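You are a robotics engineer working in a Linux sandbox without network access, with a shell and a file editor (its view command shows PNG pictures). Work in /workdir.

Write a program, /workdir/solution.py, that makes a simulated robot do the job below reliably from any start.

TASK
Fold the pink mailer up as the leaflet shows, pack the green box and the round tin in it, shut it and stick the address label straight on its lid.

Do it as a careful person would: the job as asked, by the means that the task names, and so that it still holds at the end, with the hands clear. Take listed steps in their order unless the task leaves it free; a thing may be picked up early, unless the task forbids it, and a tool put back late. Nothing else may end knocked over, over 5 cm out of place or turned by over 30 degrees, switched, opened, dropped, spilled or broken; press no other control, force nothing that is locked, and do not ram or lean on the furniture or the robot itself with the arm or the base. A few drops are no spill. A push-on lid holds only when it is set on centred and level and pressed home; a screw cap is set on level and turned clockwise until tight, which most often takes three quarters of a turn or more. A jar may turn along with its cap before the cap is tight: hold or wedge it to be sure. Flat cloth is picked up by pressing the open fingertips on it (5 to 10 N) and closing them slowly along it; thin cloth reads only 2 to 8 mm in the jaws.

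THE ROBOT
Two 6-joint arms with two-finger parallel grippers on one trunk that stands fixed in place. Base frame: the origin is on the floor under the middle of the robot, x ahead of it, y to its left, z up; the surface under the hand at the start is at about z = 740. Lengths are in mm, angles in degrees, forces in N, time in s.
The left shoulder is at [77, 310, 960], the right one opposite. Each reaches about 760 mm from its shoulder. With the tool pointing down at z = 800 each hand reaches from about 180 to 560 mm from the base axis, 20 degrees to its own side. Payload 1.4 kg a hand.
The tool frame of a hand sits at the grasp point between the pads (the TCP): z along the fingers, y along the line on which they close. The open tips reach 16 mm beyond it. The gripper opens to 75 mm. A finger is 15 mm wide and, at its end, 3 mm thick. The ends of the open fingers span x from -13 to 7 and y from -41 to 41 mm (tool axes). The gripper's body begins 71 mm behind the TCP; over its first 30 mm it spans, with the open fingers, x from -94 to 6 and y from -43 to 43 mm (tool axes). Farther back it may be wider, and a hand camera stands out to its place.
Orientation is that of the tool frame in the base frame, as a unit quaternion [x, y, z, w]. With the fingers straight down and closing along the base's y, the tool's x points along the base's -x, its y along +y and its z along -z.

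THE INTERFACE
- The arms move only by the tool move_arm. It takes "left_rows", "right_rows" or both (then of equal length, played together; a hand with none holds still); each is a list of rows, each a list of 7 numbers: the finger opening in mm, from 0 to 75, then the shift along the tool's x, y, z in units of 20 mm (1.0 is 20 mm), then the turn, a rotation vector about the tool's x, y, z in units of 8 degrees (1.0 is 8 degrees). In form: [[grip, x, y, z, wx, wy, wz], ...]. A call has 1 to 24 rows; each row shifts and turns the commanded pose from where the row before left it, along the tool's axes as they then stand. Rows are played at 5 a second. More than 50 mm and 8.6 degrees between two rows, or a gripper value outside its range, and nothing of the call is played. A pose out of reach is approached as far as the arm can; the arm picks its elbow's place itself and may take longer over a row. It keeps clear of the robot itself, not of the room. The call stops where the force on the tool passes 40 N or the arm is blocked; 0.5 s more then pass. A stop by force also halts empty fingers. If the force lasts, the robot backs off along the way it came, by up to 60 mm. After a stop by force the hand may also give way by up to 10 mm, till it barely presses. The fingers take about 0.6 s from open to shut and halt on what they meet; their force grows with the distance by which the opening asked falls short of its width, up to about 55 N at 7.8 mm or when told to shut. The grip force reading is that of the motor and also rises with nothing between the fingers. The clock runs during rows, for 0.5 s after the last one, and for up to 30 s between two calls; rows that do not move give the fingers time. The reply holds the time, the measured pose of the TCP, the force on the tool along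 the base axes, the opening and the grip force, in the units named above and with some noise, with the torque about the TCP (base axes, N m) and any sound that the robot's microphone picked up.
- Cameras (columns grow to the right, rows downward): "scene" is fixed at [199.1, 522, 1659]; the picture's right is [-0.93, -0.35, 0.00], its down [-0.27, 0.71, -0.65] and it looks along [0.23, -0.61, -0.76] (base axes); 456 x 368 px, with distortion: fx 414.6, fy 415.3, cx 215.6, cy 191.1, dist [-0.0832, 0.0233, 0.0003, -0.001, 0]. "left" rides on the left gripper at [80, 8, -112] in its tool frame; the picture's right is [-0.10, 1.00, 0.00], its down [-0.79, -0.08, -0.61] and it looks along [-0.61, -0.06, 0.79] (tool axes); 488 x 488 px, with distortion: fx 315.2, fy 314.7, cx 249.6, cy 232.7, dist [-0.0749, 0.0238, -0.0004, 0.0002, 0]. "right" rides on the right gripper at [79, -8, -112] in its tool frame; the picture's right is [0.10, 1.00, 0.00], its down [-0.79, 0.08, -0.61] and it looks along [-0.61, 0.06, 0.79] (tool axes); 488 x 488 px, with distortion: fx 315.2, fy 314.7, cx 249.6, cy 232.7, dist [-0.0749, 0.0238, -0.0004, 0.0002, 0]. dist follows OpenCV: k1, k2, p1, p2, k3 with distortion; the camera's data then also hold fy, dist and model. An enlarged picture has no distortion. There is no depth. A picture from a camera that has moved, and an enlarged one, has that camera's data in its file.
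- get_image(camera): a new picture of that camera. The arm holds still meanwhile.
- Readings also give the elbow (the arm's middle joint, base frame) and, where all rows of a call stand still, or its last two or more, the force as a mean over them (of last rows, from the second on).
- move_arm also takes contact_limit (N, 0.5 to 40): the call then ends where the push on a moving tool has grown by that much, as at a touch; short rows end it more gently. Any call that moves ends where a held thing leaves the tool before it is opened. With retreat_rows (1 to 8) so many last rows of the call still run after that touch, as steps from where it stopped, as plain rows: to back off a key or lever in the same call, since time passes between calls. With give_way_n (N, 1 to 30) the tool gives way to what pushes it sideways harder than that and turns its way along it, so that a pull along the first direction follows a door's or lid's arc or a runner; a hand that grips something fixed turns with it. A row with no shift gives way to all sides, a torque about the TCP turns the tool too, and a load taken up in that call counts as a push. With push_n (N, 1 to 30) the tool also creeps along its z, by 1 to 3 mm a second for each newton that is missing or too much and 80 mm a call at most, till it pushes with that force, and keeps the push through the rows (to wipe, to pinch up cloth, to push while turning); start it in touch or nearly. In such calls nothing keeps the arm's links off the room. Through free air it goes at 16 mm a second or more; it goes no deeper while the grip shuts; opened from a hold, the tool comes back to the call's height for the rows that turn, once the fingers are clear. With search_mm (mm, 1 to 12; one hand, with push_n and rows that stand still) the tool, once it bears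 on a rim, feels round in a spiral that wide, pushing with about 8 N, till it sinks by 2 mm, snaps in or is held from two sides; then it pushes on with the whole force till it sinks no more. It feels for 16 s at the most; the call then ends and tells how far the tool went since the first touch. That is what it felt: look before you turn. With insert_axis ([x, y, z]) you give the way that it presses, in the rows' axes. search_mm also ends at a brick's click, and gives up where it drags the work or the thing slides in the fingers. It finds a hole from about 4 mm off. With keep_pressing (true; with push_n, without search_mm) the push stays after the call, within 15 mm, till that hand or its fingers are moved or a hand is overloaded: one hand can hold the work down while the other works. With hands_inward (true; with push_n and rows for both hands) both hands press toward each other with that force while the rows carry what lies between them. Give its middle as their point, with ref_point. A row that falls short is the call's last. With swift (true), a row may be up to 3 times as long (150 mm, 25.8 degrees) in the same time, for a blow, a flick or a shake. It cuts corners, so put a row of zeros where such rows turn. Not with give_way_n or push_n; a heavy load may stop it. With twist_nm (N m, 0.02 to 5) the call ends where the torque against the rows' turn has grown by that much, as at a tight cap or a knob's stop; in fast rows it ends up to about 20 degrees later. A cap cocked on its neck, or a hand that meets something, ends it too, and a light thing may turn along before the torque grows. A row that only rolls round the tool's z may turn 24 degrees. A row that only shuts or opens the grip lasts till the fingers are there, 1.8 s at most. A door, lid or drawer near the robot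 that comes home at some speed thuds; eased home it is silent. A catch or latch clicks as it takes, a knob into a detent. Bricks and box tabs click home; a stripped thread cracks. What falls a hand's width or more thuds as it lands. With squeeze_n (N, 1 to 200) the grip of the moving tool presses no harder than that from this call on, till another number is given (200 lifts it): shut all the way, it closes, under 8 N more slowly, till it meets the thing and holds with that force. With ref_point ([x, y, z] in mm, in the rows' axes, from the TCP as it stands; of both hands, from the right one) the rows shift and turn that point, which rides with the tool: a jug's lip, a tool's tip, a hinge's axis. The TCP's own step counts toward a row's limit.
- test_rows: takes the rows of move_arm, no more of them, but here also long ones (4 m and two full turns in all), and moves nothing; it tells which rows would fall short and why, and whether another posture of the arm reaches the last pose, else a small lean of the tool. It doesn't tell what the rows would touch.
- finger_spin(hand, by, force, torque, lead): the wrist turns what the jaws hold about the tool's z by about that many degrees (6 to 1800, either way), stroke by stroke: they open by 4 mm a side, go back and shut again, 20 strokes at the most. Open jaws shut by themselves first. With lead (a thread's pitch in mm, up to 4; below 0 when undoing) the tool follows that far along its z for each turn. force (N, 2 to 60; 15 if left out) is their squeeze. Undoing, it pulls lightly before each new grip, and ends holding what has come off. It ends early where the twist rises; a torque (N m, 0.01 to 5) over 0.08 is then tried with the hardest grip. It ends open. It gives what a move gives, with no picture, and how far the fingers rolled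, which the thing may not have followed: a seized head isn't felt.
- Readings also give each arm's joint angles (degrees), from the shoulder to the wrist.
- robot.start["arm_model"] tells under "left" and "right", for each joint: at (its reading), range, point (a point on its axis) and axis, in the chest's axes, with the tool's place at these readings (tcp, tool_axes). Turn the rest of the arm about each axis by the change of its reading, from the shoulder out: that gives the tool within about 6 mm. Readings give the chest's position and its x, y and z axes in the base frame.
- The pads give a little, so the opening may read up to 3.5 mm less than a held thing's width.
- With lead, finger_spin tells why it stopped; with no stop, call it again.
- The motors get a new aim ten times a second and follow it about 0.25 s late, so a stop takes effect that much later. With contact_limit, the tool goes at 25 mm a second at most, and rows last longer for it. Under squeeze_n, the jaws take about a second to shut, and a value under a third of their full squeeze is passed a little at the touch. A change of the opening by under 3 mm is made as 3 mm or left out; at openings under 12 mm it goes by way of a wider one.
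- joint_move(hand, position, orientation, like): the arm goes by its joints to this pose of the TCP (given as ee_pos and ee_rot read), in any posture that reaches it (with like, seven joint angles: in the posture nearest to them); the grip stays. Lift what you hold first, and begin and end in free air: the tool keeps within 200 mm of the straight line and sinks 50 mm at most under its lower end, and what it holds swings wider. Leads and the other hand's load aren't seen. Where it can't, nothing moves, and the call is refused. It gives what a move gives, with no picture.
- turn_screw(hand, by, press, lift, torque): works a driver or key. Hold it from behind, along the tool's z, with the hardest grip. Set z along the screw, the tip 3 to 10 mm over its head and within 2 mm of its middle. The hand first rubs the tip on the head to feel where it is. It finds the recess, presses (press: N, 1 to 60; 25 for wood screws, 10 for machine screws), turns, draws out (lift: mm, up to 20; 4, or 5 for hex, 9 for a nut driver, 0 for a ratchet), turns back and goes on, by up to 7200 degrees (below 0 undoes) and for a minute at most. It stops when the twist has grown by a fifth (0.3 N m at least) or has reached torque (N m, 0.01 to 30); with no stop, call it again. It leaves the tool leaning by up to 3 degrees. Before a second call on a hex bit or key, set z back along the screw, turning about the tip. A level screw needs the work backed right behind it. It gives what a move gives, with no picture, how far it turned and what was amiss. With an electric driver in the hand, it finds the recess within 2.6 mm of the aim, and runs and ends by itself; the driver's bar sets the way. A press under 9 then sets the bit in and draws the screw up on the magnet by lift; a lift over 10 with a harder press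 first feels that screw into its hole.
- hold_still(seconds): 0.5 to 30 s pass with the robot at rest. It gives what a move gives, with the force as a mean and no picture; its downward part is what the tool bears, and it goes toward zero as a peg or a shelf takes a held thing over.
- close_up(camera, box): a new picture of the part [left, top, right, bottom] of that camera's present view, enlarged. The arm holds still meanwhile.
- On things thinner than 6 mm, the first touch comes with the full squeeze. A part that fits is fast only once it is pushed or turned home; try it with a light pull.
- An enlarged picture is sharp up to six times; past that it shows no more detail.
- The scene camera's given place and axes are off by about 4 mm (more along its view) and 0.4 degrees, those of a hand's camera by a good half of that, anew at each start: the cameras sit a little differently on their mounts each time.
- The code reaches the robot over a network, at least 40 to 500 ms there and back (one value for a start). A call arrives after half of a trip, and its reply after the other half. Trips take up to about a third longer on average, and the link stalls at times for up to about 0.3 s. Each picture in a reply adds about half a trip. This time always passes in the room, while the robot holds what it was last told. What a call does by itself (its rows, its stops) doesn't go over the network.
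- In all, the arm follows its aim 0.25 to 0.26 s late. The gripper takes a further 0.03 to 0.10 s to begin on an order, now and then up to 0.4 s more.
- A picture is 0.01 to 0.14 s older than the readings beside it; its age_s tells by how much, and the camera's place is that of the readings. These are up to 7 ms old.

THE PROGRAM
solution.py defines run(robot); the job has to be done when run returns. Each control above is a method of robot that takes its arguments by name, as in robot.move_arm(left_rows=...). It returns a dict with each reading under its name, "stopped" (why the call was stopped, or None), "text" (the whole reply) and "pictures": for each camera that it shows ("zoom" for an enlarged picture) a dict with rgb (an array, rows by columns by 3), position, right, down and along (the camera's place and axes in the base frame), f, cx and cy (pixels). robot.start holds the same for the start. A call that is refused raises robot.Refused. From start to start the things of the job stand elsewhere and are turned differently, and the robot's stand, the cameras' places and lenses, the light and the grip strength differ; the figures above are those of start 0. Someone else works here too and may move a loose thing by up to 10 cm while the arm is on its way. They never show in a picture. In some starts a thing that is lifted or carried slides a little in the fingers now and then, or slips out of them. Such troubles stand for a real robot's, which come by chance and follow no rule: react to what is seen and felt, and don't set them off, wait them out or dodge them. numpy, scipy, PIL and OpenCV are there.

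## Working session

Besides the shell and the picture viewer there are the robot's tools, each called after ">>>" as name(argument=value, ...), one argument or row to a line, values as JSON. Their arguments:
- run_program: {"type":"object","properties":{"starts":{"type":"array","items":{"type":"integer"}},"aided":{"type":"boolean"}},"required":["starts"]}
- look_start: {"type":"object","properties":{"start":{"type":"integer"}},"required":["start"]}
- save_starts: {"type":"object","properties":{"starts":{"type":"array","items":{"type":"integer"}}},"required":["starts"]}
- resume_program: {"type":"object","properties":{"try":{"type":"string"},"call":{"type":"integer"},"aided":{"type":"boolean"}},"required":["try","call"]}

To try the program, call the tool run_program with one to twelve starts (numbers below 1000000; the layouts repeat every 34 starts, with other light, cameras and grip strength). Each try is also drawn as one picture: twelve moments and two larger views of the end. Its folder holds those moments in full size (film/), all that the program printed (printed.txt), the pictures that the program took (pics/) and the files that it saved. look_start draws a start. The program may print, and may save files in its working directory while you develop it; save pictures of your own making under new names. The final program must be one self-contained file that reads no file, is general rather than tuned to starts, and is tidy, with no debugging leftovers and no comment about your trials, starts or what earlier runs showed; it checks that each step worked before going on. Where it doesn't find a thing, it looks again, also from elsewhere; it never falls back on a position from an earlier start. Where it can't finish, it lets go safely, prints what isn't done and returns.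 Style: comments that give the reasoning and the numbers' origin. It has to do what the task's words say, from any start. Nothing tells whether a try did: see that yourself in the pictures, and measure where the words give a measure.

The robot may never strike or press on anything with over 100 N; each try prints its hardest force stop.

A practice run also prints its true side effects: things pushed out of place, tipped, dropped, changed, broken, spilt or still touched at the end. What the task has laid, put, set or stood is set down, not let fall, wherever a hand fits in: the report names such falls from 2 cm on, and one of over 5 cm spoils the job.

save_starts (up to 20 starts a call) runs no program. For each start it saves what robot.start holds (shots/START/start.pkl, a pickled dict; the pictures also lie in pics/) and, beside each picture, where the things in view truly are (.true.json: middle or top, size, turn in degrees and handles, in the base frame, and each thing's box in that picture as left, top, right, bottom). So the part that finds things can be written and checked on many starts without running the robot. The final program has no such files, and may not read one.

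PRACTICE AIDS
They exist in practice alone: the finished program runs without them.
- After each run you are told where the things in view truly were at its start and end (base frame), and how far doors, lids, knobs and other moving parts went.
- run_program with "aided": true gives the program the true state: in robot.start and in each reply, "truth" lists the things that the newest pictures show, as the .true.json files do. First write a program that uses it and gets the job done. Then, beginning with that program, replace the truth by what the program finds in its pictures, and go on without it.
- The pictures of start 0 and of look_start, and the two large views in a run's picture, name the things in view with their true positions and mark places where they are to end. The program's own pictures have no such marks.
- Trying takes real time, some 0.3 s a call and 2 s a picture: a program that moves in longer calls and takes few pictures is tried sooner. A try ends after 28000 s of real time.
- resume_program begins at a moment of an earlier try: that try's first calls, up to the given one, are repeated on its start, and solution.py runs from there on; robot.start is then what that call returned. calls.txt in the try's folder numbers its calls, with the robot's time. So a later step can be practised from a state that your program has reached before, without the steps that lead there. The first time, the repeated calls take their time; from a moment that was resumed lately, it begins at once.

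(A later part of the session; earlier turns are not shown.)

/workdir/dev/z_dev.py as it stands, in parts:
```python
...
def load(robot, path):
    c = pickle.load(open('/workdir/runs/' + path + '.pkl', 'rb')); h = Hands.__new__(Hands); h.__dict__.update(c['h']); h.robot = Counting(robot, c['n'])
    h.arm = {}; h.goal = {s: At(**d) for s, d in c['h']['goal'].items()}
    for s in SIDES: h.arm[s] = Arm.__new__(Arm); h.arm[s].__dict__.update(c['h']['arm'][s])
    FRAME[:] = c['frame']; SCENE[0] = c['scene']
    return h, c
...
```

```bash
cd /workdir && cat dev/d_model.py dev/h_fold.py dev/z_dev.py dev/exp.py
```

```text
CARD = 2.8  # thickness of the board
TABLE = 740.0


def arc(u, v, radius, start, end, n):
    return [(u + radius * cosd(a), v + radius * sind(a)) for a in np.linspace(start, end, n)]


def both(half):
    return half + [(u, -v) for u, v in half[::-1]]


def blank():
    """The mailer's panels, measured on pictures of the flat blank: u runs towards the lid, v to the
    left, from the middle of the base. Each is (parent, point on its crease, way out, outline)."""
    panels = {
        "base": (None, (0, 0), (1, 0), both([(-54, 88.3), (54, 88.3)])),
        "front": ("base", (-54, 0), (-1, 0), both([(-111.5, 85.3), (-54, 85.3)])),
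        "back": ("base", (54, 0), (1, 0), both([(54, 85.3), (111.8, 85.3)])),
        "lid": ("back", (112, 0), (1, 0), both([(112, 77.5), (216, 77.5)])),
        "tuck": ("lid", (216, 0), (1, 0), both([(216, 72.5)] + arc(250, 54, 18.5, 90, 0, 5))),
    }
    ear = [(57, 85.3), (57, 131), (61, 135), (94.5, 135), (108.5, 110.3), (110.3, 85.3)]
    wing = [(114, 77.5), (119, 92), (126, 102), (136, 110.5), (159, 126), (193, 126), (209, 77.5)]
    for side, s in (("left", 1), ("right", -1)):
        for name, parent, crease, outline in (
                ("front ear", "front", 85, [(-u, v) for u, v in ear]),
                ("back ear", "back", 85, ear),
                ("wing", "lid", 77, wing),
                ("outer", "base", 88.3, [(-55.5, 88.3), (-55.5, 146.3), (55.5, 146.3), (55.5, 88.3)]),
                ("top", side + " outer", 146.3, [(-51.2, 146.3), (-51, 153.1), (51, 153.1), (51.2, 146.3)]),
                ("inner", side + " top", 153.1, [(-51, 153.1), (-48.4, 209.4), (48.4, 209.4), (51, 153.1)])):
            panels[f"{side} {name}"] = (parent, (0, s * crease), (0, s), [(u, s * v) for u, v in outline])
    for name, (parent, point, out, outline) in panels.items():
        outline = np.array(outline, float)
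        area = np.sum(outline[:, 0] * np.roll(outline[:, 1], -1) - outline[:, 1] * np.roll(outline[:, 0], -1))
        outline = outline[::1 if area > 0 else -1]
        panels[name] = (parent, vec(*point, CARD / 2), vec(*out, 0), np.c_[outline, np.full(len(outline), CARD / 2)])
    return panels


PANELS = blank()


class Mailer:
    """Where the mailer's base lies, and how far each crease is folded (degrees from flat)."""

    def __init__(self, origin, R, folds=None):
        self.origin, self.R = np.array(origin, float), R
        self.folds = {name: 0.0 for name in PANELS} | (folds or {})

    def but(self, folds):
        return Mailer(self.origin, self.R, self.folds | folds)

    def at(self, u, v, z):
        return self.origin + self.R @ [u, v, z]

    def frames(self):
        """For each panel (R, t), which take a point of the flat blank to where it now is."""
        out = {}
        for name, (parent, point, way, _) in PANELS.items():
            R, t = out.get(parent, (self.R, self.origin))
            folded = R @ turn(cross(way, UP) * self.folds[name])
            out[name] = folded, t + R @ point - folded @ point
        return out

    def gaps(self, spheres):
        """Each panel's least distance from the spheres."""
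        out = {}
        for name, (R, t) in self.frames().items():
            outline = PANELS[name][3]
            normals = unit(cross(np.roll(outline, -1, 0) - outline, UP))
            p = (spheres[:, :3] - t) @ R
            beside = np.maximum((p @ normals.T - (outline * normals).sum(1)).max(1), 0)
            out[name] = (np.hypot(beside, p[:, 2] - CARD / 2) - spheres[:, 3]).min() - CARD / 2
        return out


def held(az, pitch=0.0, lean=0.0):
    """A hand's orientation in the mailer's axes: its camera's side faces the bearing az, its top
    is tipped by pitch towards that side, and the whole leans by lean towards az + 90."""
    return rz(az) @ rx(-lean) @ ry(pitch) @ DOWN @ rz(180)


class Job:
    chunk = 99

    def __init__(self, hands, mailer):
        self.hands, self.mailer = hands, mailer

    def at(self, point, R=None, grip=None, push=(0, 0, 0), twist=(0, 0, 0)):
        """A way point given in the mailer's axes."""
        M = self.mailer.R
        return At(self.mailer.at(*point), None if R is None else M @ R, grip, M @ push, M @ twist)

    def pinch(self, side, panel, inner, edge, az, pitch, lean=48, press=20, squeeze=7):
        """Starts a crease with one hand. One fingertip presses the base at `inner`, the other
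        squeezes the panel's edge at `edge`, and the hand leans over the first fingertip, so that
        friction lifts the edge."""
        hinge, out = PANELS[panel][1:3]
        axis, inner = cross(out, UP), vec(*inner, CARD)
        start = self.mailer.folds[panel]
        if "top" in panel:
            start += self.mailer.folds[panel.replace("top", "inner")]
            hinge = hinge + 3.4 * out

        def rim(angle):
            return hinge + turn(axis * angle) @ (vec(*edge, CARD / 2) - hinge)

        across = unit((rim(start) - inner) * [1, 1, 0])
        x = cross(UP, across)
        x *= np.sign(x @ [cosd(az), sind(az), 0])
        upright = turn(axis * -1.5) @ held(np.degrees(np.arctan2(x[1], x[0])), pitch)
        above = rim(start)[2] - 0.3  # how far up the outer finger the edge lies
        middle = inner + 37.5 * across
        hold = vec(0, 0, -press)
        self.hands.move(**{side: [self.at(middle + [0, 0, above + 25], upright, 75), self.at(middle + [0, 0, 8])]},
                        options=dict(squeeze_n=200))
        down = self.at(middle - [0, 0, 5], upright, 75, hold, cross(-25 * across, hold))
        self.hands.move(**{side: [self.at(middle - [0, 0, 7]), down]}, speed=40)
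        self.hands.move(**{side: [At(down.tip, down.R, 45, down.push, down.twist)] * 4}, options=dict(squeeze_n=squeeze))
        way = []
        for angle in np.arange(start + 2, 135, 4.0):
            span = rim(angle) - inner
            flat = np.hypot(span @ out, span[2])
            tilt = np.degrees(np.arctan2(span[2], span @ out) - np.arcsin((above - 1.2) / flat))
            if tilt > lean:
                break
            Q = turn(axis * tilt)
            middle = inner + Q @ across * (span @ (Q @ across)) / 2
            lift = 2 * turn(axis * angle) @ UP
            way.append(self.at(middle - [0, 0, 2], Q @ upright, 30, hold, cross(inner - middle, hold) + cross(span, lift)))
        for first in range(0, len(way), self.chunk):
            self.hands.move(**{side: way[first:first + self.chunk]}, speed=40)
            self.note()
        # Lean back the same way and let the card spring back between the fingers.
        width = self.hands.width(side)
        back = [At(w.tip, w.R, width + (75 - width) * f, w.push, w.twist) for w, f in zip(way[::-2], np.linspace(0, 1, len(way[::-2])))]
        self.hands.goal[side].grip = width
        self.hands.move(**{side: back + [down, self.at(middle + [0, 0, 2]), self.at((*middle[:2], 60))]}, options=dict(squeeze_n=200))

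    def raise_front(self, v=-30):
        hands = self.hands
        for _ in range(2):
            edge = -54 - 57.5 * cosd(self.mailer.folds["front"])
            self.pinch("right", "front", (edge + 70, v), (-111.5, v), -90, 8)
            expect(self, front=20 + 15 * _)
            self.look()
        hold = (0, 0, -12)
        hands.move(right=[self.at((-76, v, 50), held(-90, 20), 75), self.at((-76, v, 3)), self.at((-76, v, 3), push=hold)], speed=80)
        hands.move(right=[self.at((-66, v, 3), grip=35, push=hold), self.at((-56, v, 3), grip=20, push=hold),
                          self.on_front(90, 20, 0, v, 20)] + [self.on_front(90, 0, 0, v, 20)] * 3, speed=50)
        self.note()
        hands.move(right=[self.on_front(138, 0, 8, v, 20)], speed=50)
        self.note()

    def on_lid(self, back, lid, grip, out=0.0, push=(0, 0, 0)):
        """The left hand astride the lid, 72 mm above its crease, when the back wall and the lid
        stand at these angles to the table; drawn back along its fingers by `out`."""
        R = held(90, 45, lid - 90)
        point = vec(54 + 58 * cosd(back) + 72 * cosd(lid), 45, 1.4 + 58 * sind(back) + 72 * sind(lid))
        return self.at(point - out * R[:, 2], R, grip, push)

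    def on_front(self, angle, grip, press=0.0, v=-40, pitch=25):
        """The right hand's fingertips 14 mm above the front crease, the wall at this angle."""
        return self.at((-54 - 14 * cosd(angle), v, 1.4 + 14 * sind(angle)), held(-90, pitch, angle - 90), grip, (0, 0, -press))

    def note(self):
        pass

    def hold_base(self, side, u, v, pitch=15, press=22, grip=75):
        R = held(90 if side == "left" else -90, pitch)
        return [self.at((u, v, 60), R, grip), self.at((u, v, 12))], [self.at((u, v, -3)), self.at((u, v, -2), push=(0, 0, -press))]


# ---------------------------------------------------------------- development aids
import pickle, os, json, sys, traceback
np.set_printoptions(precision=1, suppress=True, linewidth=220)
_log = open('log.txt', 'w', buffering=1)
def log(*a): print(*a, file=_log)
SHORT = {'front wall':'F','back wall':'B','lid':'lid','tuck flap':'tuck'}
for _s in ('left','right'):
    for _n,_k in (('front ear','fe'),('back ear','be'),('outer wall','o'),('wall top','t'),('inner wall','i'),('lid wing','w')): SHORT[f'{_s} {_n}'] = _s[0].upper()+_k
def truth_line(r):
    out = []
    for t in r.get('truth') or []:
        n = t['name']
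        if n == 'pink mailer': out.insert(0, f"M{t['centre']} {t['yaw']+90} tilt {t['tilt']}")
        elif n[12:] in SHORT and n.startswith('pink') and abs(t['now']) > 0.6: out.append(f"{SHORT[n[12:]]}={t['now']:.0f}")
        elif n in ('green box','round tin','address label') and os.environ.get('ITEMS'): out.append(f"{n[:5]}{t['centre']} {t['yaw']} {t['tilt']}")
    return ' '.join(out)
class Counting:
    def __init__(s, robot, n=0): s._r = robot; s.n = n; s.start = robot.start; s.Refused = robot.Refused; s.truth = None
    def __getattr__(s, k):
        f = getattr(s._r, k)
        def g(**kw):
            r = f(**kw); s.n += 1
            if r.get('truth'): s.truth = r['truth']
            for line in r['text'].split('\n'):
                if k in ('move_arm','joint_move','hold_still') and not line.startswith(('t:','stops so far','left_','right_','left joints','right joints','chest')): log('    !', line[:230])
            return r
        return g
FRAME = [np.zeros(3), np.eye(3)]
def _trace(self, sides):
    o, M = FRAME
    for s in sides:
        p, Rr = self.pose(s); a = self.goal[s].tip
        log(f"#{self.robot.n} {self.reply['t']} {s[0].upper()} at {M.T@(p-o)} d {M.T@(p-a)} r {M.T@turn_of(Rr@self.goal[s].R.T)} F {M.T@self.force(s)}{' w %.1f g %.1f'%(self.width(s),self.reply[s+'_grip_force']) if self.width(s) else ''}", self.reply['stopped'] or '')
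Hands.trace = _trace
def shot(h, centre=None, half=200, cam='scene', tag=''):
    sc = h.robot.start.get('pictures', {}).get('scene') or SCENE[0]
    if cam == 'scene':
        d = np.array([sc['right'], sc['down'], sc['along']]) @ ((FRAME[0] + [0,0,40] if centre is None else centre) - sc['position'])
        x, y, w = sc['cx'] + sc['f']*d[0]/d[2], sc['cy'] + sc['f']*d[1]/d[2], sc['f']*half/d[2]
        r = h.robot.close_up(camera='scene', box=[max(0,x-w), max(0,y-w*.8), min(455,x+w), min(367,y+w*.8)]); p = r['pictures']['zoom']
    else:
        r = h.robot.get_image(camera=cam); p = r['pictures'][cam]
    cv2.imwrite(f'v{h.robot.n:03d}{tag}.png', p['rgb'][..., ::-1])
    log(f'#{h.robot.n} shot {tag}', truth_line(r))
    return r
SCENE = [None]
def cached(robot, n):
    h = Hands(Counting(robot)); c = pickle.load(open(f'/workdir/dev/cal{n}.pkl', 'rb'))
    for s in SIDES: h.arm[s].errors = c[s]
    FRAME[:] = c['frame']; SCENE[0] = robot.start['pictures']['scene']
    for s in SIDES: h.anchor(s)
    return h
def save(h, name, **extra):
    d = {k: v for k, v in h.__dict__.items() if k != 'robot'}
    d['arm'] = {s: a.__dict__ for s, a in h.arm.items()}; d['goal'] = {s: a.__dict__ for s, a in h.goal.items()}
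    pickle.dump(dict(h=d, frame=FRAME, scene=SCENE[0], n=h.robot.n, **extra), open(name + '.pkl', 'wb')); log('SAVED', name, 'call', h.robot.n)
def load(robot, path):
    c = pickle.load(open('/workdir/runs/' + path + '.pkl', 'rb')); h = Hands.__new__(Hands); h.__dict__.update(c['h']); h.robot = Counting(robot, c['n'])
    h.arm = {}; h.goal = {s: At(**d) for s, d in c['h']['goal'].items()}
    for s in SIDES: h.arm[s] = Arm.__new__(Arm); h.arm[s].__dict__.update(c['h']['arm'][s])
    FRAME[:] = c['frame']; SCENE[0] = c['scene']
    return h, c
def W(u, v, z): return FRAME[0] + FRAME[1] @ [u, v, z]
def A(z, x): return FRAME[1] @ axes(z, x)
_play = Hands.play
def play_checked(self, tracks, **options):
    n = max(len(t) for t in tracks.values()); worst = [99, 99, 999]
    for k in sorted(set(range(0, n, 2)) | {n-1}):
        st = {s: (tracks[s][min(k, len(tracks[s])-1)] if s in tracks else (self.aim[s], self.joints(s), self.goal[s])) for s in SIDES}
        S = {s: arm_spheres(self.arm[s], st[s][0], st[s][2].grip, real=False) for s in SIDES}
        worst[0] = min(worst[0], *[body_gap(S[s]) for s in tracks]); worst[1] = min(worst[1], sphere_gap(S['left'], S['right']))
        S = {s: arm_spheres(self.arm[s], st[s][1], st[s][2].grip) for s in SIDES}; worst[2] = min(worst[2], sphere_gap(S['left'], S['right']))
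    if worst[0] < 14 or worst[1] < 12 or worst[2] < 25: log('    TIGHT body %.0f arms %.0f real %.0f' % tuple(worst))
    if DRY:
        for s in tracks:
            self.aim[s], q, self.goal[s] = tracks[s][-1]; self.reply = dict(self.reply); self.reply[s+'_joint angles'] = np.insert(q, 2, 0)
        self.robot.n += 1; log('#%d' % self.robot.n, *[f'{s[0]} {FRAME[1].T@(self.goal[s].tip-FRAME[0])} q {self.aim[s].round()}' for s in tracks]); return None
    return _play(self, tracks, **options)
Hands.play = play_checked
DRY = bool(os.environ.get('DRY'))
if DRY:
    def shot(*a, **k): pass
    def _anchor(self, side): self.aim[side] = self.joints(side); self.goal[side] = At(*self.pose(side), self.goal[side].grip)
    Hands.anchor = _anchor
def P(u, v, z, R=None, g=None, f=(0,0,0), t=(0,0,0)): return At(W(u,v,z), R, g, FRAME[1] @ np.array(f, float), FRAME[1] @ np.array(t, float))
def tipshot(h, side, half=60, tag=''):
    if DRY: return
    r = h.robot.close_up(camera=side, box=[249-half, 185-half, 249+half, 185+half]); cv2.imwrite(f'v{h.robot.n:03d}{tag}.png', r['pictures']['zoom']['rgb'][..., ::-1]); log(f'#{h.robot.n} shot', truth_line(r))
def park(s): return At(vec(250, 430 if s=='left' else -480, 950), DOWN, 75)
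def peek(h, tag=''):
    if DRY: return
    r = h.robot.close_up(camera='scene', box=_box(h, 170)); cv2.imwrite(f'v{h.robot.n:03d}{tag}.png', r['pictures']['zoom']['rgb'][..., ::-1]); log(f'#{h.robot.n}   >>', truth_line(r))
def _box(h, half):
    sc = SCENE[0]; d = np.array([sc['right'], sc['down'], sc['along']]) @ (FRAME[0] + [0,0,40] - sc['position'])
    x, y, w = sc['cx'] + sc['f']*d[0]/d[2], sc['cy'] + sc['f']*d[1]/d[2], sc['f']*half/d[2]
    return [max(0,x-w), max(0,y-w*.8), min(455,x+w), min(367,y+w*.8)]
def O(az, pitch=0, lean=0):
    """camera side at azimuth az (mailer frame); pitch: top towards camera side; lean: top towards az+90"""
    return FRAME[1] @ rz(az) @ rx(-lean) @ ry(pitch) @ np.diag([1., -1, -1])
def T(h, name): return next((t for t in h.robot.truth if t['name'] == ('pink mailer ' + name).strip()), None)
def sync(h):
    if DRY: return
    peek(h); m = T(h, ''); yaw = m['yaw'] + 90
    for a, b in (('left inner wall', 'right inner wall'), ('left back ear', 'right back ear'), ('left front ear', 'right front ear')):
        if T(h, a) and T(h, b):
            d = np.subtract(T(h, a)['centre'], T(h, b)['centre']); y2 = np.degrees(np.arctan2(-d[0], d[1]))
            if abs(y2 - yaw) < 0.9: yaw = y2; break
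    FRAME[:] = [vec(*m['centre'][:2], 740), rz(yaw)]
def pinch(h, side, H, out, L, th0, lean, az, pitch=0, d=None, N=24, squeeze=14, show=True, hover=20):
    """H: hinge point (u,v); out: azimuth of flap"""
    o = vec(cosd(out), sind(out), 0); H = vec(*H, 1.4)
    d = 70 - L*cosd(th0) if d is None else d
    I = H - d*o + [0,0,1.4]; s = max(L*sind(th0) - 1.4, -2.5) + 1.4
    sg = np.sign(-o @ [cosd(az+90), sind(az+90), 0])
    def st(th, g, n, lift=1):
        E = H + L*(cosd(th)*o + sind(th)*UP); D = np.linalg.norm(E-I)
        phi = np.degrees(np.arctan2((E-I)[2], (E-I)@o) - np.arcsin(min(s/D,.98))); y = cosd(phi)*o + sind(phi)*UP
        mid = I + y*np.sqrt(max(D*D - s*s,1))/2
        return phi, P(*mid, O(az, pitch, sg*phi), g, [0,0,-n], cross(I-mid, [0,0,-n]) + lift*cross(E-I, 2*(cosd(th)*UP - sind(th)*o)))
    R = O(az, pitch, -sg*1.5); m = I + 37.5*o
    h.move(**{side: [P(*m[:2], L*sind(th0)+hover, R, 75), P(*m[:2], 10)]}, options=dict(squeeze_n=200))
    h.move(**{side: [P(*m[:2], 2), P(*m[:2], 2, f=[0,0,-N], t=cross(-25*o, [0,0,-N]))]}, speed=40)
    g = h.goal[side]
    h.move(**{side: [At(g.tip, g.R, 0, g.push, g.twist)]*5}, options=dict(squeeze_n=squeeze))
    way = []
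    for th in np.arange(th0+2, 135, 4.):
        phi, at = st(th, 0, N)
        if phi > lean: break
        way.append(at)
    log('   to theta', th-4)
    h.move(**{side: way}, speed=40)
    if show: peek(h)
    g = way[-1]
    h.move(**{side: [At(g.tip, g.R, 75, g.push, g.twist)]*2 + [At(g.tip + [0,0,3], g.R), P(*m[:2], 65, R)]}, options=dict(squeeze_n=200))

NAMES = {'front':'front wall','back':'back wall','lid':'lid','tuck':'tuck flap'}
for _s in SIDES:
    for _a,_b in (('front ear','front ear'),('back ear','back ear'),('outer','outer wall'),('top','wall top'),('inner','inner wall'),('wing','lid wing')): NAMES[f'{_s} {_a}'] = f'{_s} {_b}'
def check(h, side, at, m, q=None):
    """offline: reach and gaps of one pose"""
    q, mar = h.arm[side].solve(at.tip - TIP*at.R[:,2], at.R, h.aim[side] if q is None else q)
    S = arm_spheres(h.arm[side], q, at.grip or 0); g = m.gaps(S)
    return q, S, f"q{q.round()} mar {mar:.0f} body {body_gap(S):.0f} table {(S[:,2]-S[:,3]).min()-740:.0f} " + ' '.join(f'{k}:{v:.0f}' for k, v in g.items() if v < 6)
def front(h, v=-30, keep=True):
    th = 0
    for k in range(2):
        pinch(h,'right',(-54,v),180,57.5,th,48,-90,8,show=False); sync(h)
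        th = (20+15*k) if DRY else T(h,'front wall')['now']
    def at(lean,g,N=8,z=14,du=0): return P(-54+du+z*sind(lean),v,1.4+z*cosd(lean),O(-90,20,lean),g,[0,0,-N])
    h.move(right=[P(-76,v,50,O(-90,20,0),75),P(-76,v,3),P(-76,v,3,f=[0,0,-12])],speed=80)
    h.move(right=[P(-66,v,3,g=35,f=[0,0,-12]),P(-56,v,3,g=10,f=[0,0,-12]),at(0,12,0),at(0,0,0),at(0,0,0)],options=dict(squeeze_n=50),speed=50)
    h.move(right=[at(46,0,8)],speed=50); peek(h)
    h.move(right=[at(0,0,3)],speed=50); peek(h)
def _look(self):
    h = self.hands
    if not DRY:
        sync(h); folds = dict(self.mailer.folds)
        for k, n in NAMES.items():
            if T(h, n): folds[k] = T(h, n)['now']
        self.mailer = Mailer(FRAME[0], FRAME[1], folds)
    else: FRAME[:] = self.mailer.origin, self.mailer.R
Job.look = _look
Job.note = lambda self: peek(self.hands)
def job(robot, n=5):
    h = cached(robot, n); return Job(h, Mailer(*FRAME))
def keep(j, name): save(j.hands, name, mailer=j.mailer.__dict__, extra={k: v for k, v in j.__dict__.items() if k not in ('hands', 'mailer')})
def back(robot, path):
    h, c = load(robot, path); j = Job(h, Mailer(**c['mailer'])); j.__dict__.update(c['extra']); return j
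def expect(j, **f):
    if DRY: j.mailer = j.mailer.but({k.replace('_', ' '): v for k, v in f.items()})

def gaps(j, side, ats, folds={}):
    q = j.hands.aim[side]
    for at in ats:
        q, S, t = check(j.hands, side, at, j.mailer.but(folds), q); log('   chk', t)

def touch(j, m=None, tag=''):
    """non-fingertip parts near the mailer"""
    h = j.hands; m = m or j.mailer
    for s in SIDES:
        S = arm_spheres(h.arm[s], h.joints(s), h.goal[s].grip); H = hand_spheres(h.goal[s].grip)
        body = np.r_[H[:, 2] < -25, np.ones(len(S) - len(H), bool)]
        g = {k: v for k, v in m.gaps(S[body]).items() if v < 5}; t = (S[body, 2] - S[body, 3]).min() - 740
        if g or t < 10: log(f'    NEAR{tag} {s[0].upper()}', ' '.join(f'{k}:{v:.0f}' for k, v in g.items()), f'table {t:.0f}' if t < 10 else '')
def true_mailer(j):
    h = j.hands; folds = dict(j.mailer.folds); m = T(h, '')
    for k, n in NAMES.items():
        if T(h, n): folds[k] = T(h, n)['now']
    if not T(h, 'back wall') and T(h, 'lid') and m:
        d = rz(-m['yaw'] - 90) @ (np.subtract(T(h, 'lid')['centre'], m['centre'])); folds['back'] = np.degrees(np.arctan2(d[2], d[0] - 54)) - folds['lid'] * 0.47
    return Mailer(vec(*m['centre'][:2], 740), rz(m['yaw'] + 90), folds) if m else j.mailer.but(folds)
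def _note(self, **f):
    expect(self, **f)
    if DRY: touch(self)
    else: peek(self.hands); touch(self, true_mailer(self))
Job.note = _note
def _look(self):
    h = self.hands
    if not DRY:
        peek(h); m = true_mailer(self); FRAME[:] = m.origin, m.R; self.mailer = m
    else: FRAME[:] = self.mailer.origin, self.mailer.R
Job.look = _look
def away(s): return At(vec(130, 560 if s=='left' else -560, 990), rz(60 if s=='left' else -60) @ DOWN, 75)
def w_(a): return vec(cosd(a), 0, sind(a))
def fr(j,th,s,lean,g,f,v=-35,gap=0):
    R=held(-90,15,lean); up=vec(sind(lean),0,cosd(lean)); y=vec(cosd(lean),0,-sind(lean))
    H=vec(-54,v,1.4); w=vec(-cosd(th),0,sind(th)); n=vec(sind(th),0,cosd(th))
    tip=H+57.5*w-1.4*n-s*up if th<90+lean else H+(57.5-s)*w-1.4*n
    push=f*(y if th<90+lean else n)
    return j.at(tip+y*(g/2-gap),R,g,push,cross(-y*g/2,push))
def run(robot):
    j=back(robot,'034_start5/s2'); h=j.hands; j.mailer=j.mailer.but({'back':68})
    a,b=j.hold_base('left',22,66,pitch=42,grip=26)
    h.move(left=[j.at((20,200,170),held(90,42),26),j.at((22,110,110))]+a,right=[j.at((-79,-55,90),held(-90,10),75)]); h.move(left=b,speed=40); j.note()
    j.pinch('right','front',(-41.5,-45),(-111.5,-45),-90,10,lean=32); expect(j,front=13); j.look(); keep(j,'s0')
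    F0=j.mailer.folds['front']; s0=57.5*sind(F0)
    w=fr(j,F0,s0,-12,60,0,gap=7)
    h.move(right=[At(w.tip+[0,0,45],w.R,60),At(w.tip+[0,0,10])]); h.move(right=[At(w.tip-[0,0,4]),At(w.tip-[0,0,2])],speed=40); j.note()
    def P_(t): return fr(j,t,np.interp(t,[F0,40,90],[s0+1,16,13]),np.interp(t,[30,80],[-12,0]),np.interp(t,[40,90],[60,30]),np.interp(t,[F0,50,90,135],[2,2.5,3,5]))
    for lo,hi in ((F0,41),(45,91),(95,141)):
        h.move(right=[P_(t) for t in np.arange(lo,hi,5.)],speed=60); j.note(front=hi)
    h.move(right=[P_(t) for t in (125,110)]+[fr(j,t,13,0,30,0) for t in (95,80,70)],speed=60); j.note(front=80)
    h.move(right=[At(h.goal['right'].tip+[0,0,50])]); j.look(); keep(j,'s1')
```

View /workdir/start0/pics/000_scene.png

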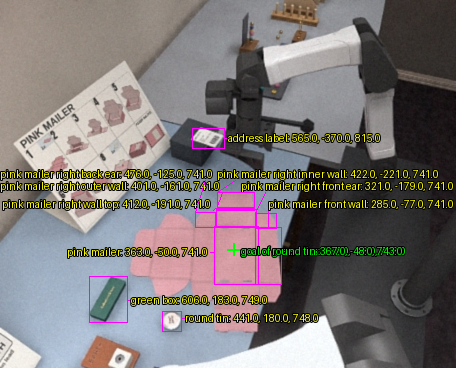

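```bash
cd /workdir && ls runs/003_start10/pics runs/036_start5 runs | head -120; cat runs/036_start5/log.txt; cat tmp/lay.py | head -30; python3 tmp/lay.py
```

```text
runs:
003_start10
004_start14
005_start14
005_start5
006_start5
007_start5
008_start5
009_start5
010_start5
011_start5
012_start5
013_start5
014_start5
015_start5
016_start5
017_start5
018_start5
019_start5
020_start5
021_start5
022_start5
023_start5
024_start5
025_start5
026_start5
027_start5
028_start5
029_start5
030_start5
031_start5
032_start5
033_start5
034_start5
035_start5
036_start5

runs/003_start10/pics:
000_left.json
000_left.png
000_right.json
000_right.png
000_scene.json
000_scene.png
001_zoom.json
001_zoom.png
002_zoom.json
002_zoom.png
003_zoom.json
003_zoom.png
004_zoom.json
004_zoom.png
005_zoom.json
005_zoom.png
006_zoom.json
006_zoom.png
007_zoom.json
007_zoom.png

runs/036_start5:
calls.txt
film
film.png
log.txt
pics
printed.txt
s0.pkl
s1.pkl
solution.py
v045.png
v050.png
v052.png
v055.png
v057.png
v059.png
v061.png
v063.png
v065.png
    TIGHT body 72 arms 9
#43 65.2 L at [22.8 65.9 13.8] d [ 0.8 -0.1  1.8] r [-0.1 -0.2 -0. ] F [0.2 0.2 3.5] w 26.3 g 0.1 
#43 65.2 R at [-79.4 -56.2  89.8] d [-0.4 -1.2 -0.2] r [-0.1 -0.2  0.2] F [-1.  -0.2  0.3] w 75.0 g 0.1 
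#44 68.0 L at [14.8 65.9 -0.6] d [-7.2 -0.1  1.4] r [ 0.4  1.3 -0.4] F [ 1.5 -0.2 23.7] w 26.3 g 0.1 
#45   >> M[349.0, -100.0, 741.0] 1.0 tilt 0 Lbe=6 Lt=1 B=67 Lfe=1 Lw=5 lid=1
#46 69.5 R at [-77.5 -44.2  11.6] d [1.5 0.8 0.8] r [ 0.1 -0.2  0.4] F [-0.7 -1.2  2.2] w 75.0 g 0.0 
#47 72.2 R at [-79.8 -43.3  -1. ] d [-0.8  1.7  1.2] r [0.3 0.6 0.3] F [ 0.7  0.6 23.1] w 74.8 g 0.1 
#48 78.4 R at [-80.9 -43.4  -1.2] d [-1.9  1.6  1. ] r [0.2 0.7 0.3] F [ 0.2  1.1 21.3] w 72.9 g 5.4 
#49 81.5 R at [-69.6 -44.4  15.2] d [ 0.8  0.6 -2.6] r [-0.5 -0.8  0.5] F [-0.6  1.9 17.8] w 62.7 g 6.7 
#50   >> M[349.0, -100.0, 741.0] 1.0 tilt 0 F=34 Lbe=6 Lt=1 B=67 Lfe=1 Lw=5 lid=1
#51 85.5 R at [-71.3 -44.   57.8] d [-0.9  1.  -2.2] r [ 0.2 -0.1  0.2] F [-0.6  0.7 -1.8] w 75.0 g 0.1 
#52   >> M[349.0, -100.0, 741.0] 1.0 tilt 0 Lbe=6 Lt=1 F=13 B=67 Lfe=1 Lw=5 lid=1
SAVED s0 call 52
#53 87.1 R at [-83.2 -33.1  15.6] d [1.9 1.9 0.4] r [ 0.1 -0.4  0.4] F [-1.1 -1.9  2.7] w 60.1 g 0.0 
#54 88.3 R at [-82.6 -33.3   7. ] d [2.4 1.7 3.9] r [ 0.  -0.4  0.3] F [-1.5 -1.   8.6] w 60.1 g 0.0 
#55   >> M[349.0, -100.0, 741.0] 1.0 tilt 0 F=13 Lbe=6 Lt=1 B=67 Lfe=1 Lw=5 lid=1
#56 90.3 R at [-70.1 -34.4  23. ] d [-2.4  0.6 -2.5] r [0.2 0.2 0.3] F [-1.   0.9 -5.1] w 60.3 g 0.9 
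#57   >> M[349.0, -100.0, 741.0] 1.0 tilt 0 F=30 Lbe=6 Lt=1 B=67 Lfe=1 Lw=5 lid=1
#58 93.1 R at [-58.6 -45.2  42.5] d [-18.2 -10.2  -3.4] r [-2.   3.3 -0.1] F [-9.9 -3.6 -0.2] w 30.6 g 1.9 
#59   >> M[357.0, -102.0, 741.0] 6.0 tilt 0 F=53 Lbe=6 Lt=1 B=66 Lfe=1 Lw=5 lid=1
#60 95.9 R at [-42.9 -46.4  32.8] d [-37.1 -11.4   1.7] r [-2.6  7.1  0.1] F [-10.   -1.1  12.3] w 30.9 g 4.5 
#61   >> M[359.0, -102.0, 741.0] 7.0 tilt 0 F=72 Lbe=6 Lt=1 B=66 Lfe=1 Lw=5
#62 98.1 R at [-64.9 -39.5  39. ] d [-5.  -4.5 -3. ] r [-1.2  1.3 -0.1] F [ 4.2  2.  -1.6] w 30.2 g 0.1 
#63   >> M[359.0, -102.0, 741.0] 7.0 tilt 0 F=49 Lbe=6 Lt=1 B=66 Lfe=1 Lw=5 lid=1
#64 99.5 R at [-60.  -35.7  89.6] d [-0.  -0.7 -2.4] r [-0.1 -0.1  0.2] F [-2.3 -0.2 -2.6] w 30.0 g 0.1 
#65   >> M[359.0, -102.0, 741.0] 7.0 tilt 0 Lbe=6 Lt=1 B=66 F=39 Lfe=1 Lw=5 lid=1
SAVED s1 call 65
import json,glob,numpy as np,pickle
out={}
for n in range(34):
    T={}
    for f in sorted(glob.glob(f'shots/{n}/**/*.true.json',recursive=True)):
        d=json.load(open(f)); d=d if isinstance(d,list) else d.get('things',d)
        for t in d: T.setdefault(t['name'],t)
    m=T['pink mailer']; o=np.array(m['centre'][:2]); a=np.radians(m['yaw']+90); R=np.array([[np.cos(a),-np.sin(a)],[np.sin(a),np.cos(a)]])
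    s=f"{n:2d} x{o[0]:4.0f} y{o[1]:5.0f} a{m['yaw']+90:4.0f} |"; out[n]=dict(o=o,yaw=m['yaw']+90)
    for k in('green box','round tin','address label'):
        if k in T:
            t=T[k]; p=(np.array(t['centre'][:2])-o)@R; out[n][k]=(np.array(t['centre']),t['yaw']); s+=f" {p[0]:4.0f},{p[1]:4.0f} {(t['yaw']-m['yaw'])%180 if k!='address label' else t['yaw']-m['yaw']:4.0f} |" if k!='round tin' else f" {p[0]:4.0f},{p[1]:4.0f} |"
        else: s+='  -- |'
    print(s)
pickle.dump(out,open('tmp/lay.pkl','wb'))
 0 x 363 y  -50 a  19 |  306, 141  162 |  149, 192 |   87,-368  -25 |
 1 x 381 y  -84 a  16 |  118, 247   73 |  263, 297 |   95,-197  -17 |
 2 x 346 y   55 a   3 |   93, 271   38 |  281, 335 |  119,-232   14 |
 3 x 308 y  -15 a -21 |   97, 321   27 |  198, 287 |  239,-134    6 |
 4 x 359 y  -36 a  -9 |  174, 250   67 |  -44, 299 |  182,-253   -4 |
 5 x 338 y  -79 a   2 |  173, 260  131 |   -3, 297 |   97,-220  -15 |
 6 x 361 y   15 a -12 |  117, 212   15 |  170, 377 |  225,-240   24 |
 7 x 248 y  101 a   1 |  203, 245  137 |  145, 144 |  115,-333   -8 |
 8 x 341 y    7 a   5 |  258, 209  174 |  112, 243 |  164,-206  -15 |
 9 x 269 y   58 a  11 |  287, 194   32 |  184, 182 |  112,-272  -28 |
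10 x 318 y  -14 a  29 |  127, 202  165 |  269, 174 |  -76,-284  -42 |
11 x 254 y    8 a  -9 |   -5, 321  163 |  135, 251 |  246,-190   28 |
12 x 287 y  158 a -14 |  296, 197   93 |  101, 229 |  244,-273   16 |
13 x 387 y -132 a  -2 |  182, 216   78 |  167, 344 |  140,-220   20 |
14 x 321 y  -39 a   4 |   58, 239   74 |  164, 246 |  113,-272  -13 |
15 x 292 y   85 a  -9 |  143, 274  149 |  -13, 307 |  147,-238   -5 |
16 x 367 y   27 a   2 |  205, 217  170 |    2, 300 |  144,-261   -4 |
17 x 341 y   26 a -20 |  279, 240  120 |   85, 268 |  258,-181   21 |
18 x 361 y    5 a -10 |  141, 335  107 |   92, 221 |  207,-182   -3 |
19 x 223 y   42 a  22 |  259, 155   65 |  319, 214 |  107,-297  -40 |
20 x 311 y   -7 a -17 |  122, 226  126 |  265, 162 |  258,-205   -6 |
21 x 291 y  -22 a  -6 |  -71, 300   59 |  263, 345 |  151,-239   -5 |
22 x 263 y   41 a  -8 |  156, 223   90 |   76, 324 |  244,-251    5 |
23 x 313 y  -69 a -18 |   62, 336   29 |  176, 362 |  210,-158   -4 |
24 x 232 y   50 a  -2 |  325,  87  167 |  346, 241 |  252,-298   31 |
25 x 285 y   62 a -21 |   45, 276   96 |  201, 274 |  237,-193   -4 |
26 x 415 y   54 a  38 |  376,  87  177 |  139, 244 |  -53,-320  -17 |
27 x 245 y   32 a  20 |  334, 187   80 |  359,  51 |   62,-264  -20 |
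28 x 358 y  -22 a  31 |  297, 102   40 |  307, 217 |   73,-230  -27 |
29 x 343 y   20 a   4 |  307, 136   88 |  179, 281 |  207,-286    0 |
30 x 350 y -115 a  15 |    6, 299  174 |  125, 221 |   70,-200  -43 |
31 x 222 y   97 a   2 |  145, 234   17 |  291, 216 |  196,-319   18 |
32 x 291 y -116 a  17 |  173, 211   90 |  288, 232 |   62,-230  -11 |
33 x 314 y   82 a  14 |  290, 210  116 |  169, 190 |   97,-247  -41 |
```

```bash
cd /workdir && cat tmp/mont.py; python3 tmp/mont.py tmp/a.png 3 520 runs/003_start10/pics/00[1-7]_zoom.png; python3 -c "
import json
d=json.load(open('shots/5/pics/000_scene.true.json')) if __import__('os').path.exists('shots/5/pics/000_scene.true.json') else None
import glob
print(glob.glob('shots/5/**',recursive=True))
for t in (d if isinstance(d,list) else d.get('things')): print(t)
"
```

```text
import sys,cv2,numpy as np
out,cols,w=sys.argv[1],int(sys.argv[2]),int(sys.argv[3]); fs=sys.argv[4:]
ims=[cv2.imread(f) for f in fs]; ims=[cv2.resize(i,(w,int(i.shape[0]*w/i.shape[1])),interpolation=cv2.INTER_AREA if w<i.shape[1] else cv2.INTER_CUBIC) for i in ims]
h=max(i.shape[0] for i in ims); ims=[cv2.copyMakeBorder(i,0,h-i.shape[0],0,0,0) for i in ims]
for i,f in zip(ims,fs): cv2.putText(i,f.split('/')[-1][:-4],(3,14),0,.5,(0,255,255),1)
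while len(ims)%cols: ims.append(np.zeros_like(ims[0]))
cv2.imwrite(out,np.vstack([np.hstack(ims[r:r+cols]) for r in range(0,len(ims),cols)]))
['shots/5/', 'shots/5/start.pkl', 'shots/5/pics', 'shots/5/pics/000_scene.png', 'shots/5/pics/000_left.json', 'shots/5/pics/000_left.png', 'shots/5/pics/000_scene.json', 'shots/5/pics/000_scene.true.json', 'shots/5/pics/000_right.true.json', 'shots/5/pics/000_right.png', 'shots/5/pics/000_left.true.json', 'shots/5/pics/000_right.json']
{'name': 'pink mailer', 'centre': [338.0, -79.0, 741.0], 'size': [176.0, 108.0, 3.0], 'yaw': -88.0, 'tilt': 0, 'foot_top_z': [740.0, 743.0], 'box': [132, 221, 215, 297]}
{'name': 'green box', 'centre': [502.0, 187.0, 749.0], 'size': [107.0, 42.0, 18.0], 'yaw': -137.0, 'tilt': 0, 'foot_top_z': [740.0, 758.0], 'box': [193, 151, 230, 181]}
{'name': 'pink mailer inside', 'top': [342.0, -79.0, 743.0], 'size': [132.0, 81.0], 'yaw': -88.0}
{'name': 'round tin', 'centre': [325.0, 218.0, 748.0], 'size': [44.0, 44.0, 17.0], 'yaw': -100.0, 'tilt': 0, 'foot_top_z': [740.0, 757.0], 'box': [127, 164, 144, 180]}
{'name': 'address label', 'centre': [443.0, -295.0, 815.0], 'size': [60.0, 80.0, 0.0], 'yaw': -103.0, 'tilt': 0, 'foot_top_z': [815.0, 816.0], 'box': [242, 282, 301, 316]}
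{'name': 'pink mailer left front ear', 'centre': [252.0, 26.0, 741.0], 'handles': [[255.0, 45.0, 741.0]], 'moves': 'turns', 'axis': [1.0, 0.04, 0.0], 'pivot': [251.0, 2.0, 741.0], 'now': -0.0, 'shut_open': [90.0, 0.0], 'box': [104, 220, 131, 240]}
{'name': 'pink mailer left wall top', 'centre': [332.0, 70.0, 741.0], 'moves': 'turns', 'axis': [1.0, 0.04, 0.0], 'pivot': [332.0, 67.0, 741.0], 'now': 0.0, 'shut_open': [90.0, 0.0], 'box': [128, 203, 175, 216]}
{'name': 'pink mailer left inner wall', 'centre': [331.0, 102.0, 741.0], 'handles': [[330.0, 123.0, 741.0]], 'moves': 'turns', 'axis': [1.0, 0.04, 0.0], 'pivot': [332.0, 74.0, 741.0], 'now': 0.0, 'shut_open': [90.0, 0.0], 'box': [124, 190, 174, 214]}
{'name': 'pink mailer left outer wall', 'centre': [333.0, 38.0, 741.0], 'moves': 'turns', 'axis': [1.0, 0.04, 0.0], 'pivot': [334.0, 9.0, 741.0], 'now': -0.0, 'shut_open': [90.0, 0.0], 'box': [126, 205, 185, 233]}
{'name': 'pink mailer right front ear', 'centre': [260.0, -191.0, 741.0], 'handles': [[265.0, -209.0, 741.0]], 'moves': 'turns', 'axis': [-1.0, -0.04, 0.0], 'pivot': [257.0, -167.0, 741.0], 'now': -0.0, 'shut_open': [90.0, 0.0], 'box': [122, 295, 160, 323]}
{'name': 'pink mailer right outer wall', 'centre': [342.0, -197.0, 741.0], 'moves': 'turns', 'axis': [-1.0, -0.04, 0.0], 'pivot': [341.0, -168.0, 741.0], 'now': -0.0, 'shut_open': [90.0, 0.0], 'box': [155, 281, 227, 322]}
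{'name': 'pink mailer front wall', 'centre': [255.0, -82.0, 741.0], 'moves': 'turns', 'axis': [-0.04, 1.0, 0.0], 'pivot': [284.0, -81.0, 741.0], 'now': 0.0, 'shut_open': [90.0, 0.0], 'box': [104, 234, 154, 304]}
{'name': 'pink mailer right wall top', 'centre': [343.0, -229.0, 741.0], 'moves': 'turns', 'axis': [-1.0, -0.04, 0.0], 'pivot': [343.0, -226.0, 741.0], 'now': 0.0, 'shut_open': [90.0, 0.0], 'box': [165, 304, 225, 323]}
{'name': 'pink mailer left back ear', 'centre': [415.0, 32.0, 741.0], 'handles': [[411.0, 50.0, 741.0]], 'moves': 'turns', 'axis': [1.0, 0.04, 0.0], 'pivot': [418.0, 9.0, 741.0], 'now': 0.0, 'shut_open': [90.0, 0.0], 'box': [180, 204, 211, 222]}
{'name': 'pink mailer right inner wall', 'centre': [344.0, -261.0, 741.0], 'handles': [[345.0, -282.0, 741.0]], 'moves': 'turns', 'axis': [-1.0, -0.04, 0.0], 'pivot': [343.0, -232.0, 741.0], 'now': 0.0, 'shut_open': [90.0, 0.0], 'box': [166, 308, 237, 352]}
{'name': 'pink mailer right back ear', 'centre': [423.0, -185.0, 741.0], 'handles': [[420.0, -203.0, 741.0]], 'moves': 'turns', 'axis': [-1.0, -0.04, 0.0], 'pivot': [424.0, -161.0, 741.0], 'now': 0.0, 'shut_open': [90.0, 0.0], 'box': [215, 271, 247, 299]}
```

View /workdir/tmp/a.png

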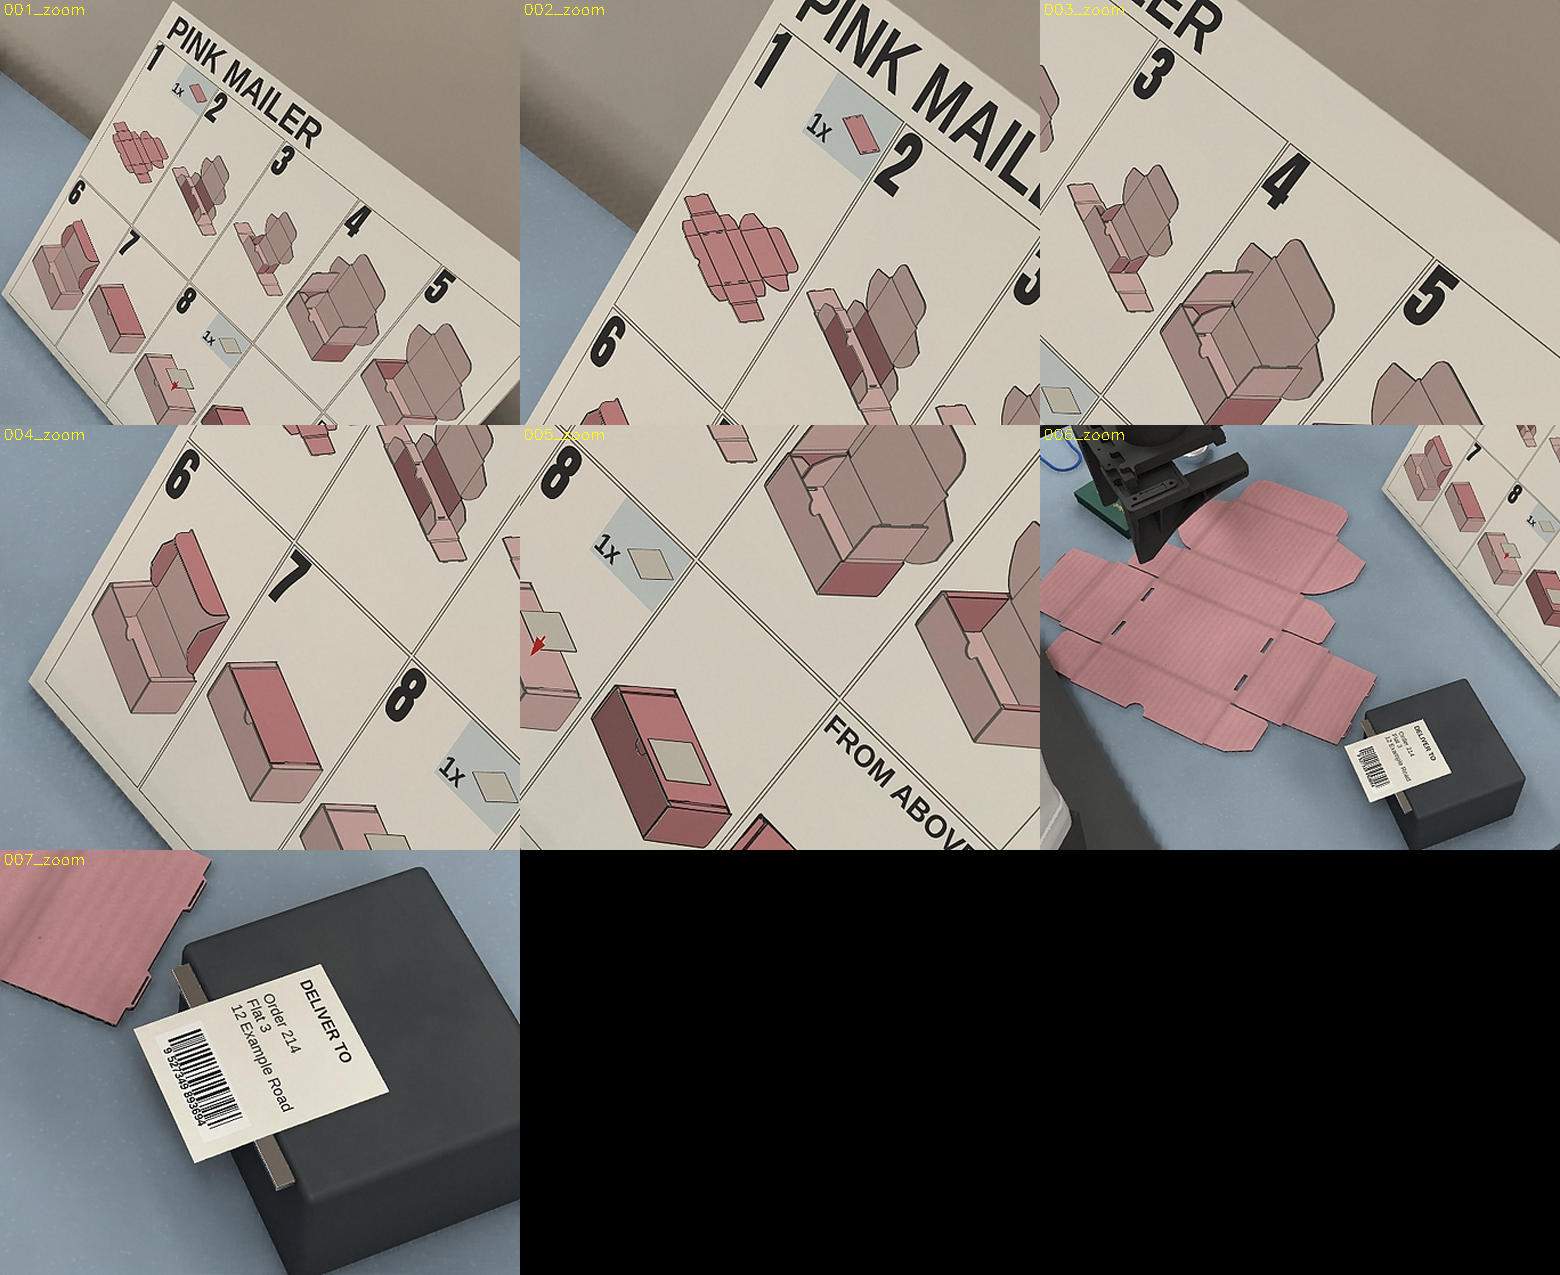

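```bash
cd /workdir && grep -h -o "F=1[2-9][0-9]\|B=1[2-9][0-9]" runs/*/log.txt | sort | uniq -c; grep -l "F=13[0-9]" runs/*/log.txt; python3 tmp/mont.py tmp/a.png 3 520 runs/036_start5/v05[79].png runs/036_start5/v061.png; ls runs/036_start5/film
```

```text
      1 B=128
      1 F=121
      1 F=122
      2 F=129
      2 F=134
      1 F=138
runs/021_start5/log.txt
runs/022_start5/log.txt
runs/032_start5/log.txt
00_62s.png
01_68s.png
02_68s.png
03_78s.png
04_78s.png
05_86s.png
06_86s.png
07_93s.png
08_93s.png
09_98s.png
10_98s.png
11_100s.png
```

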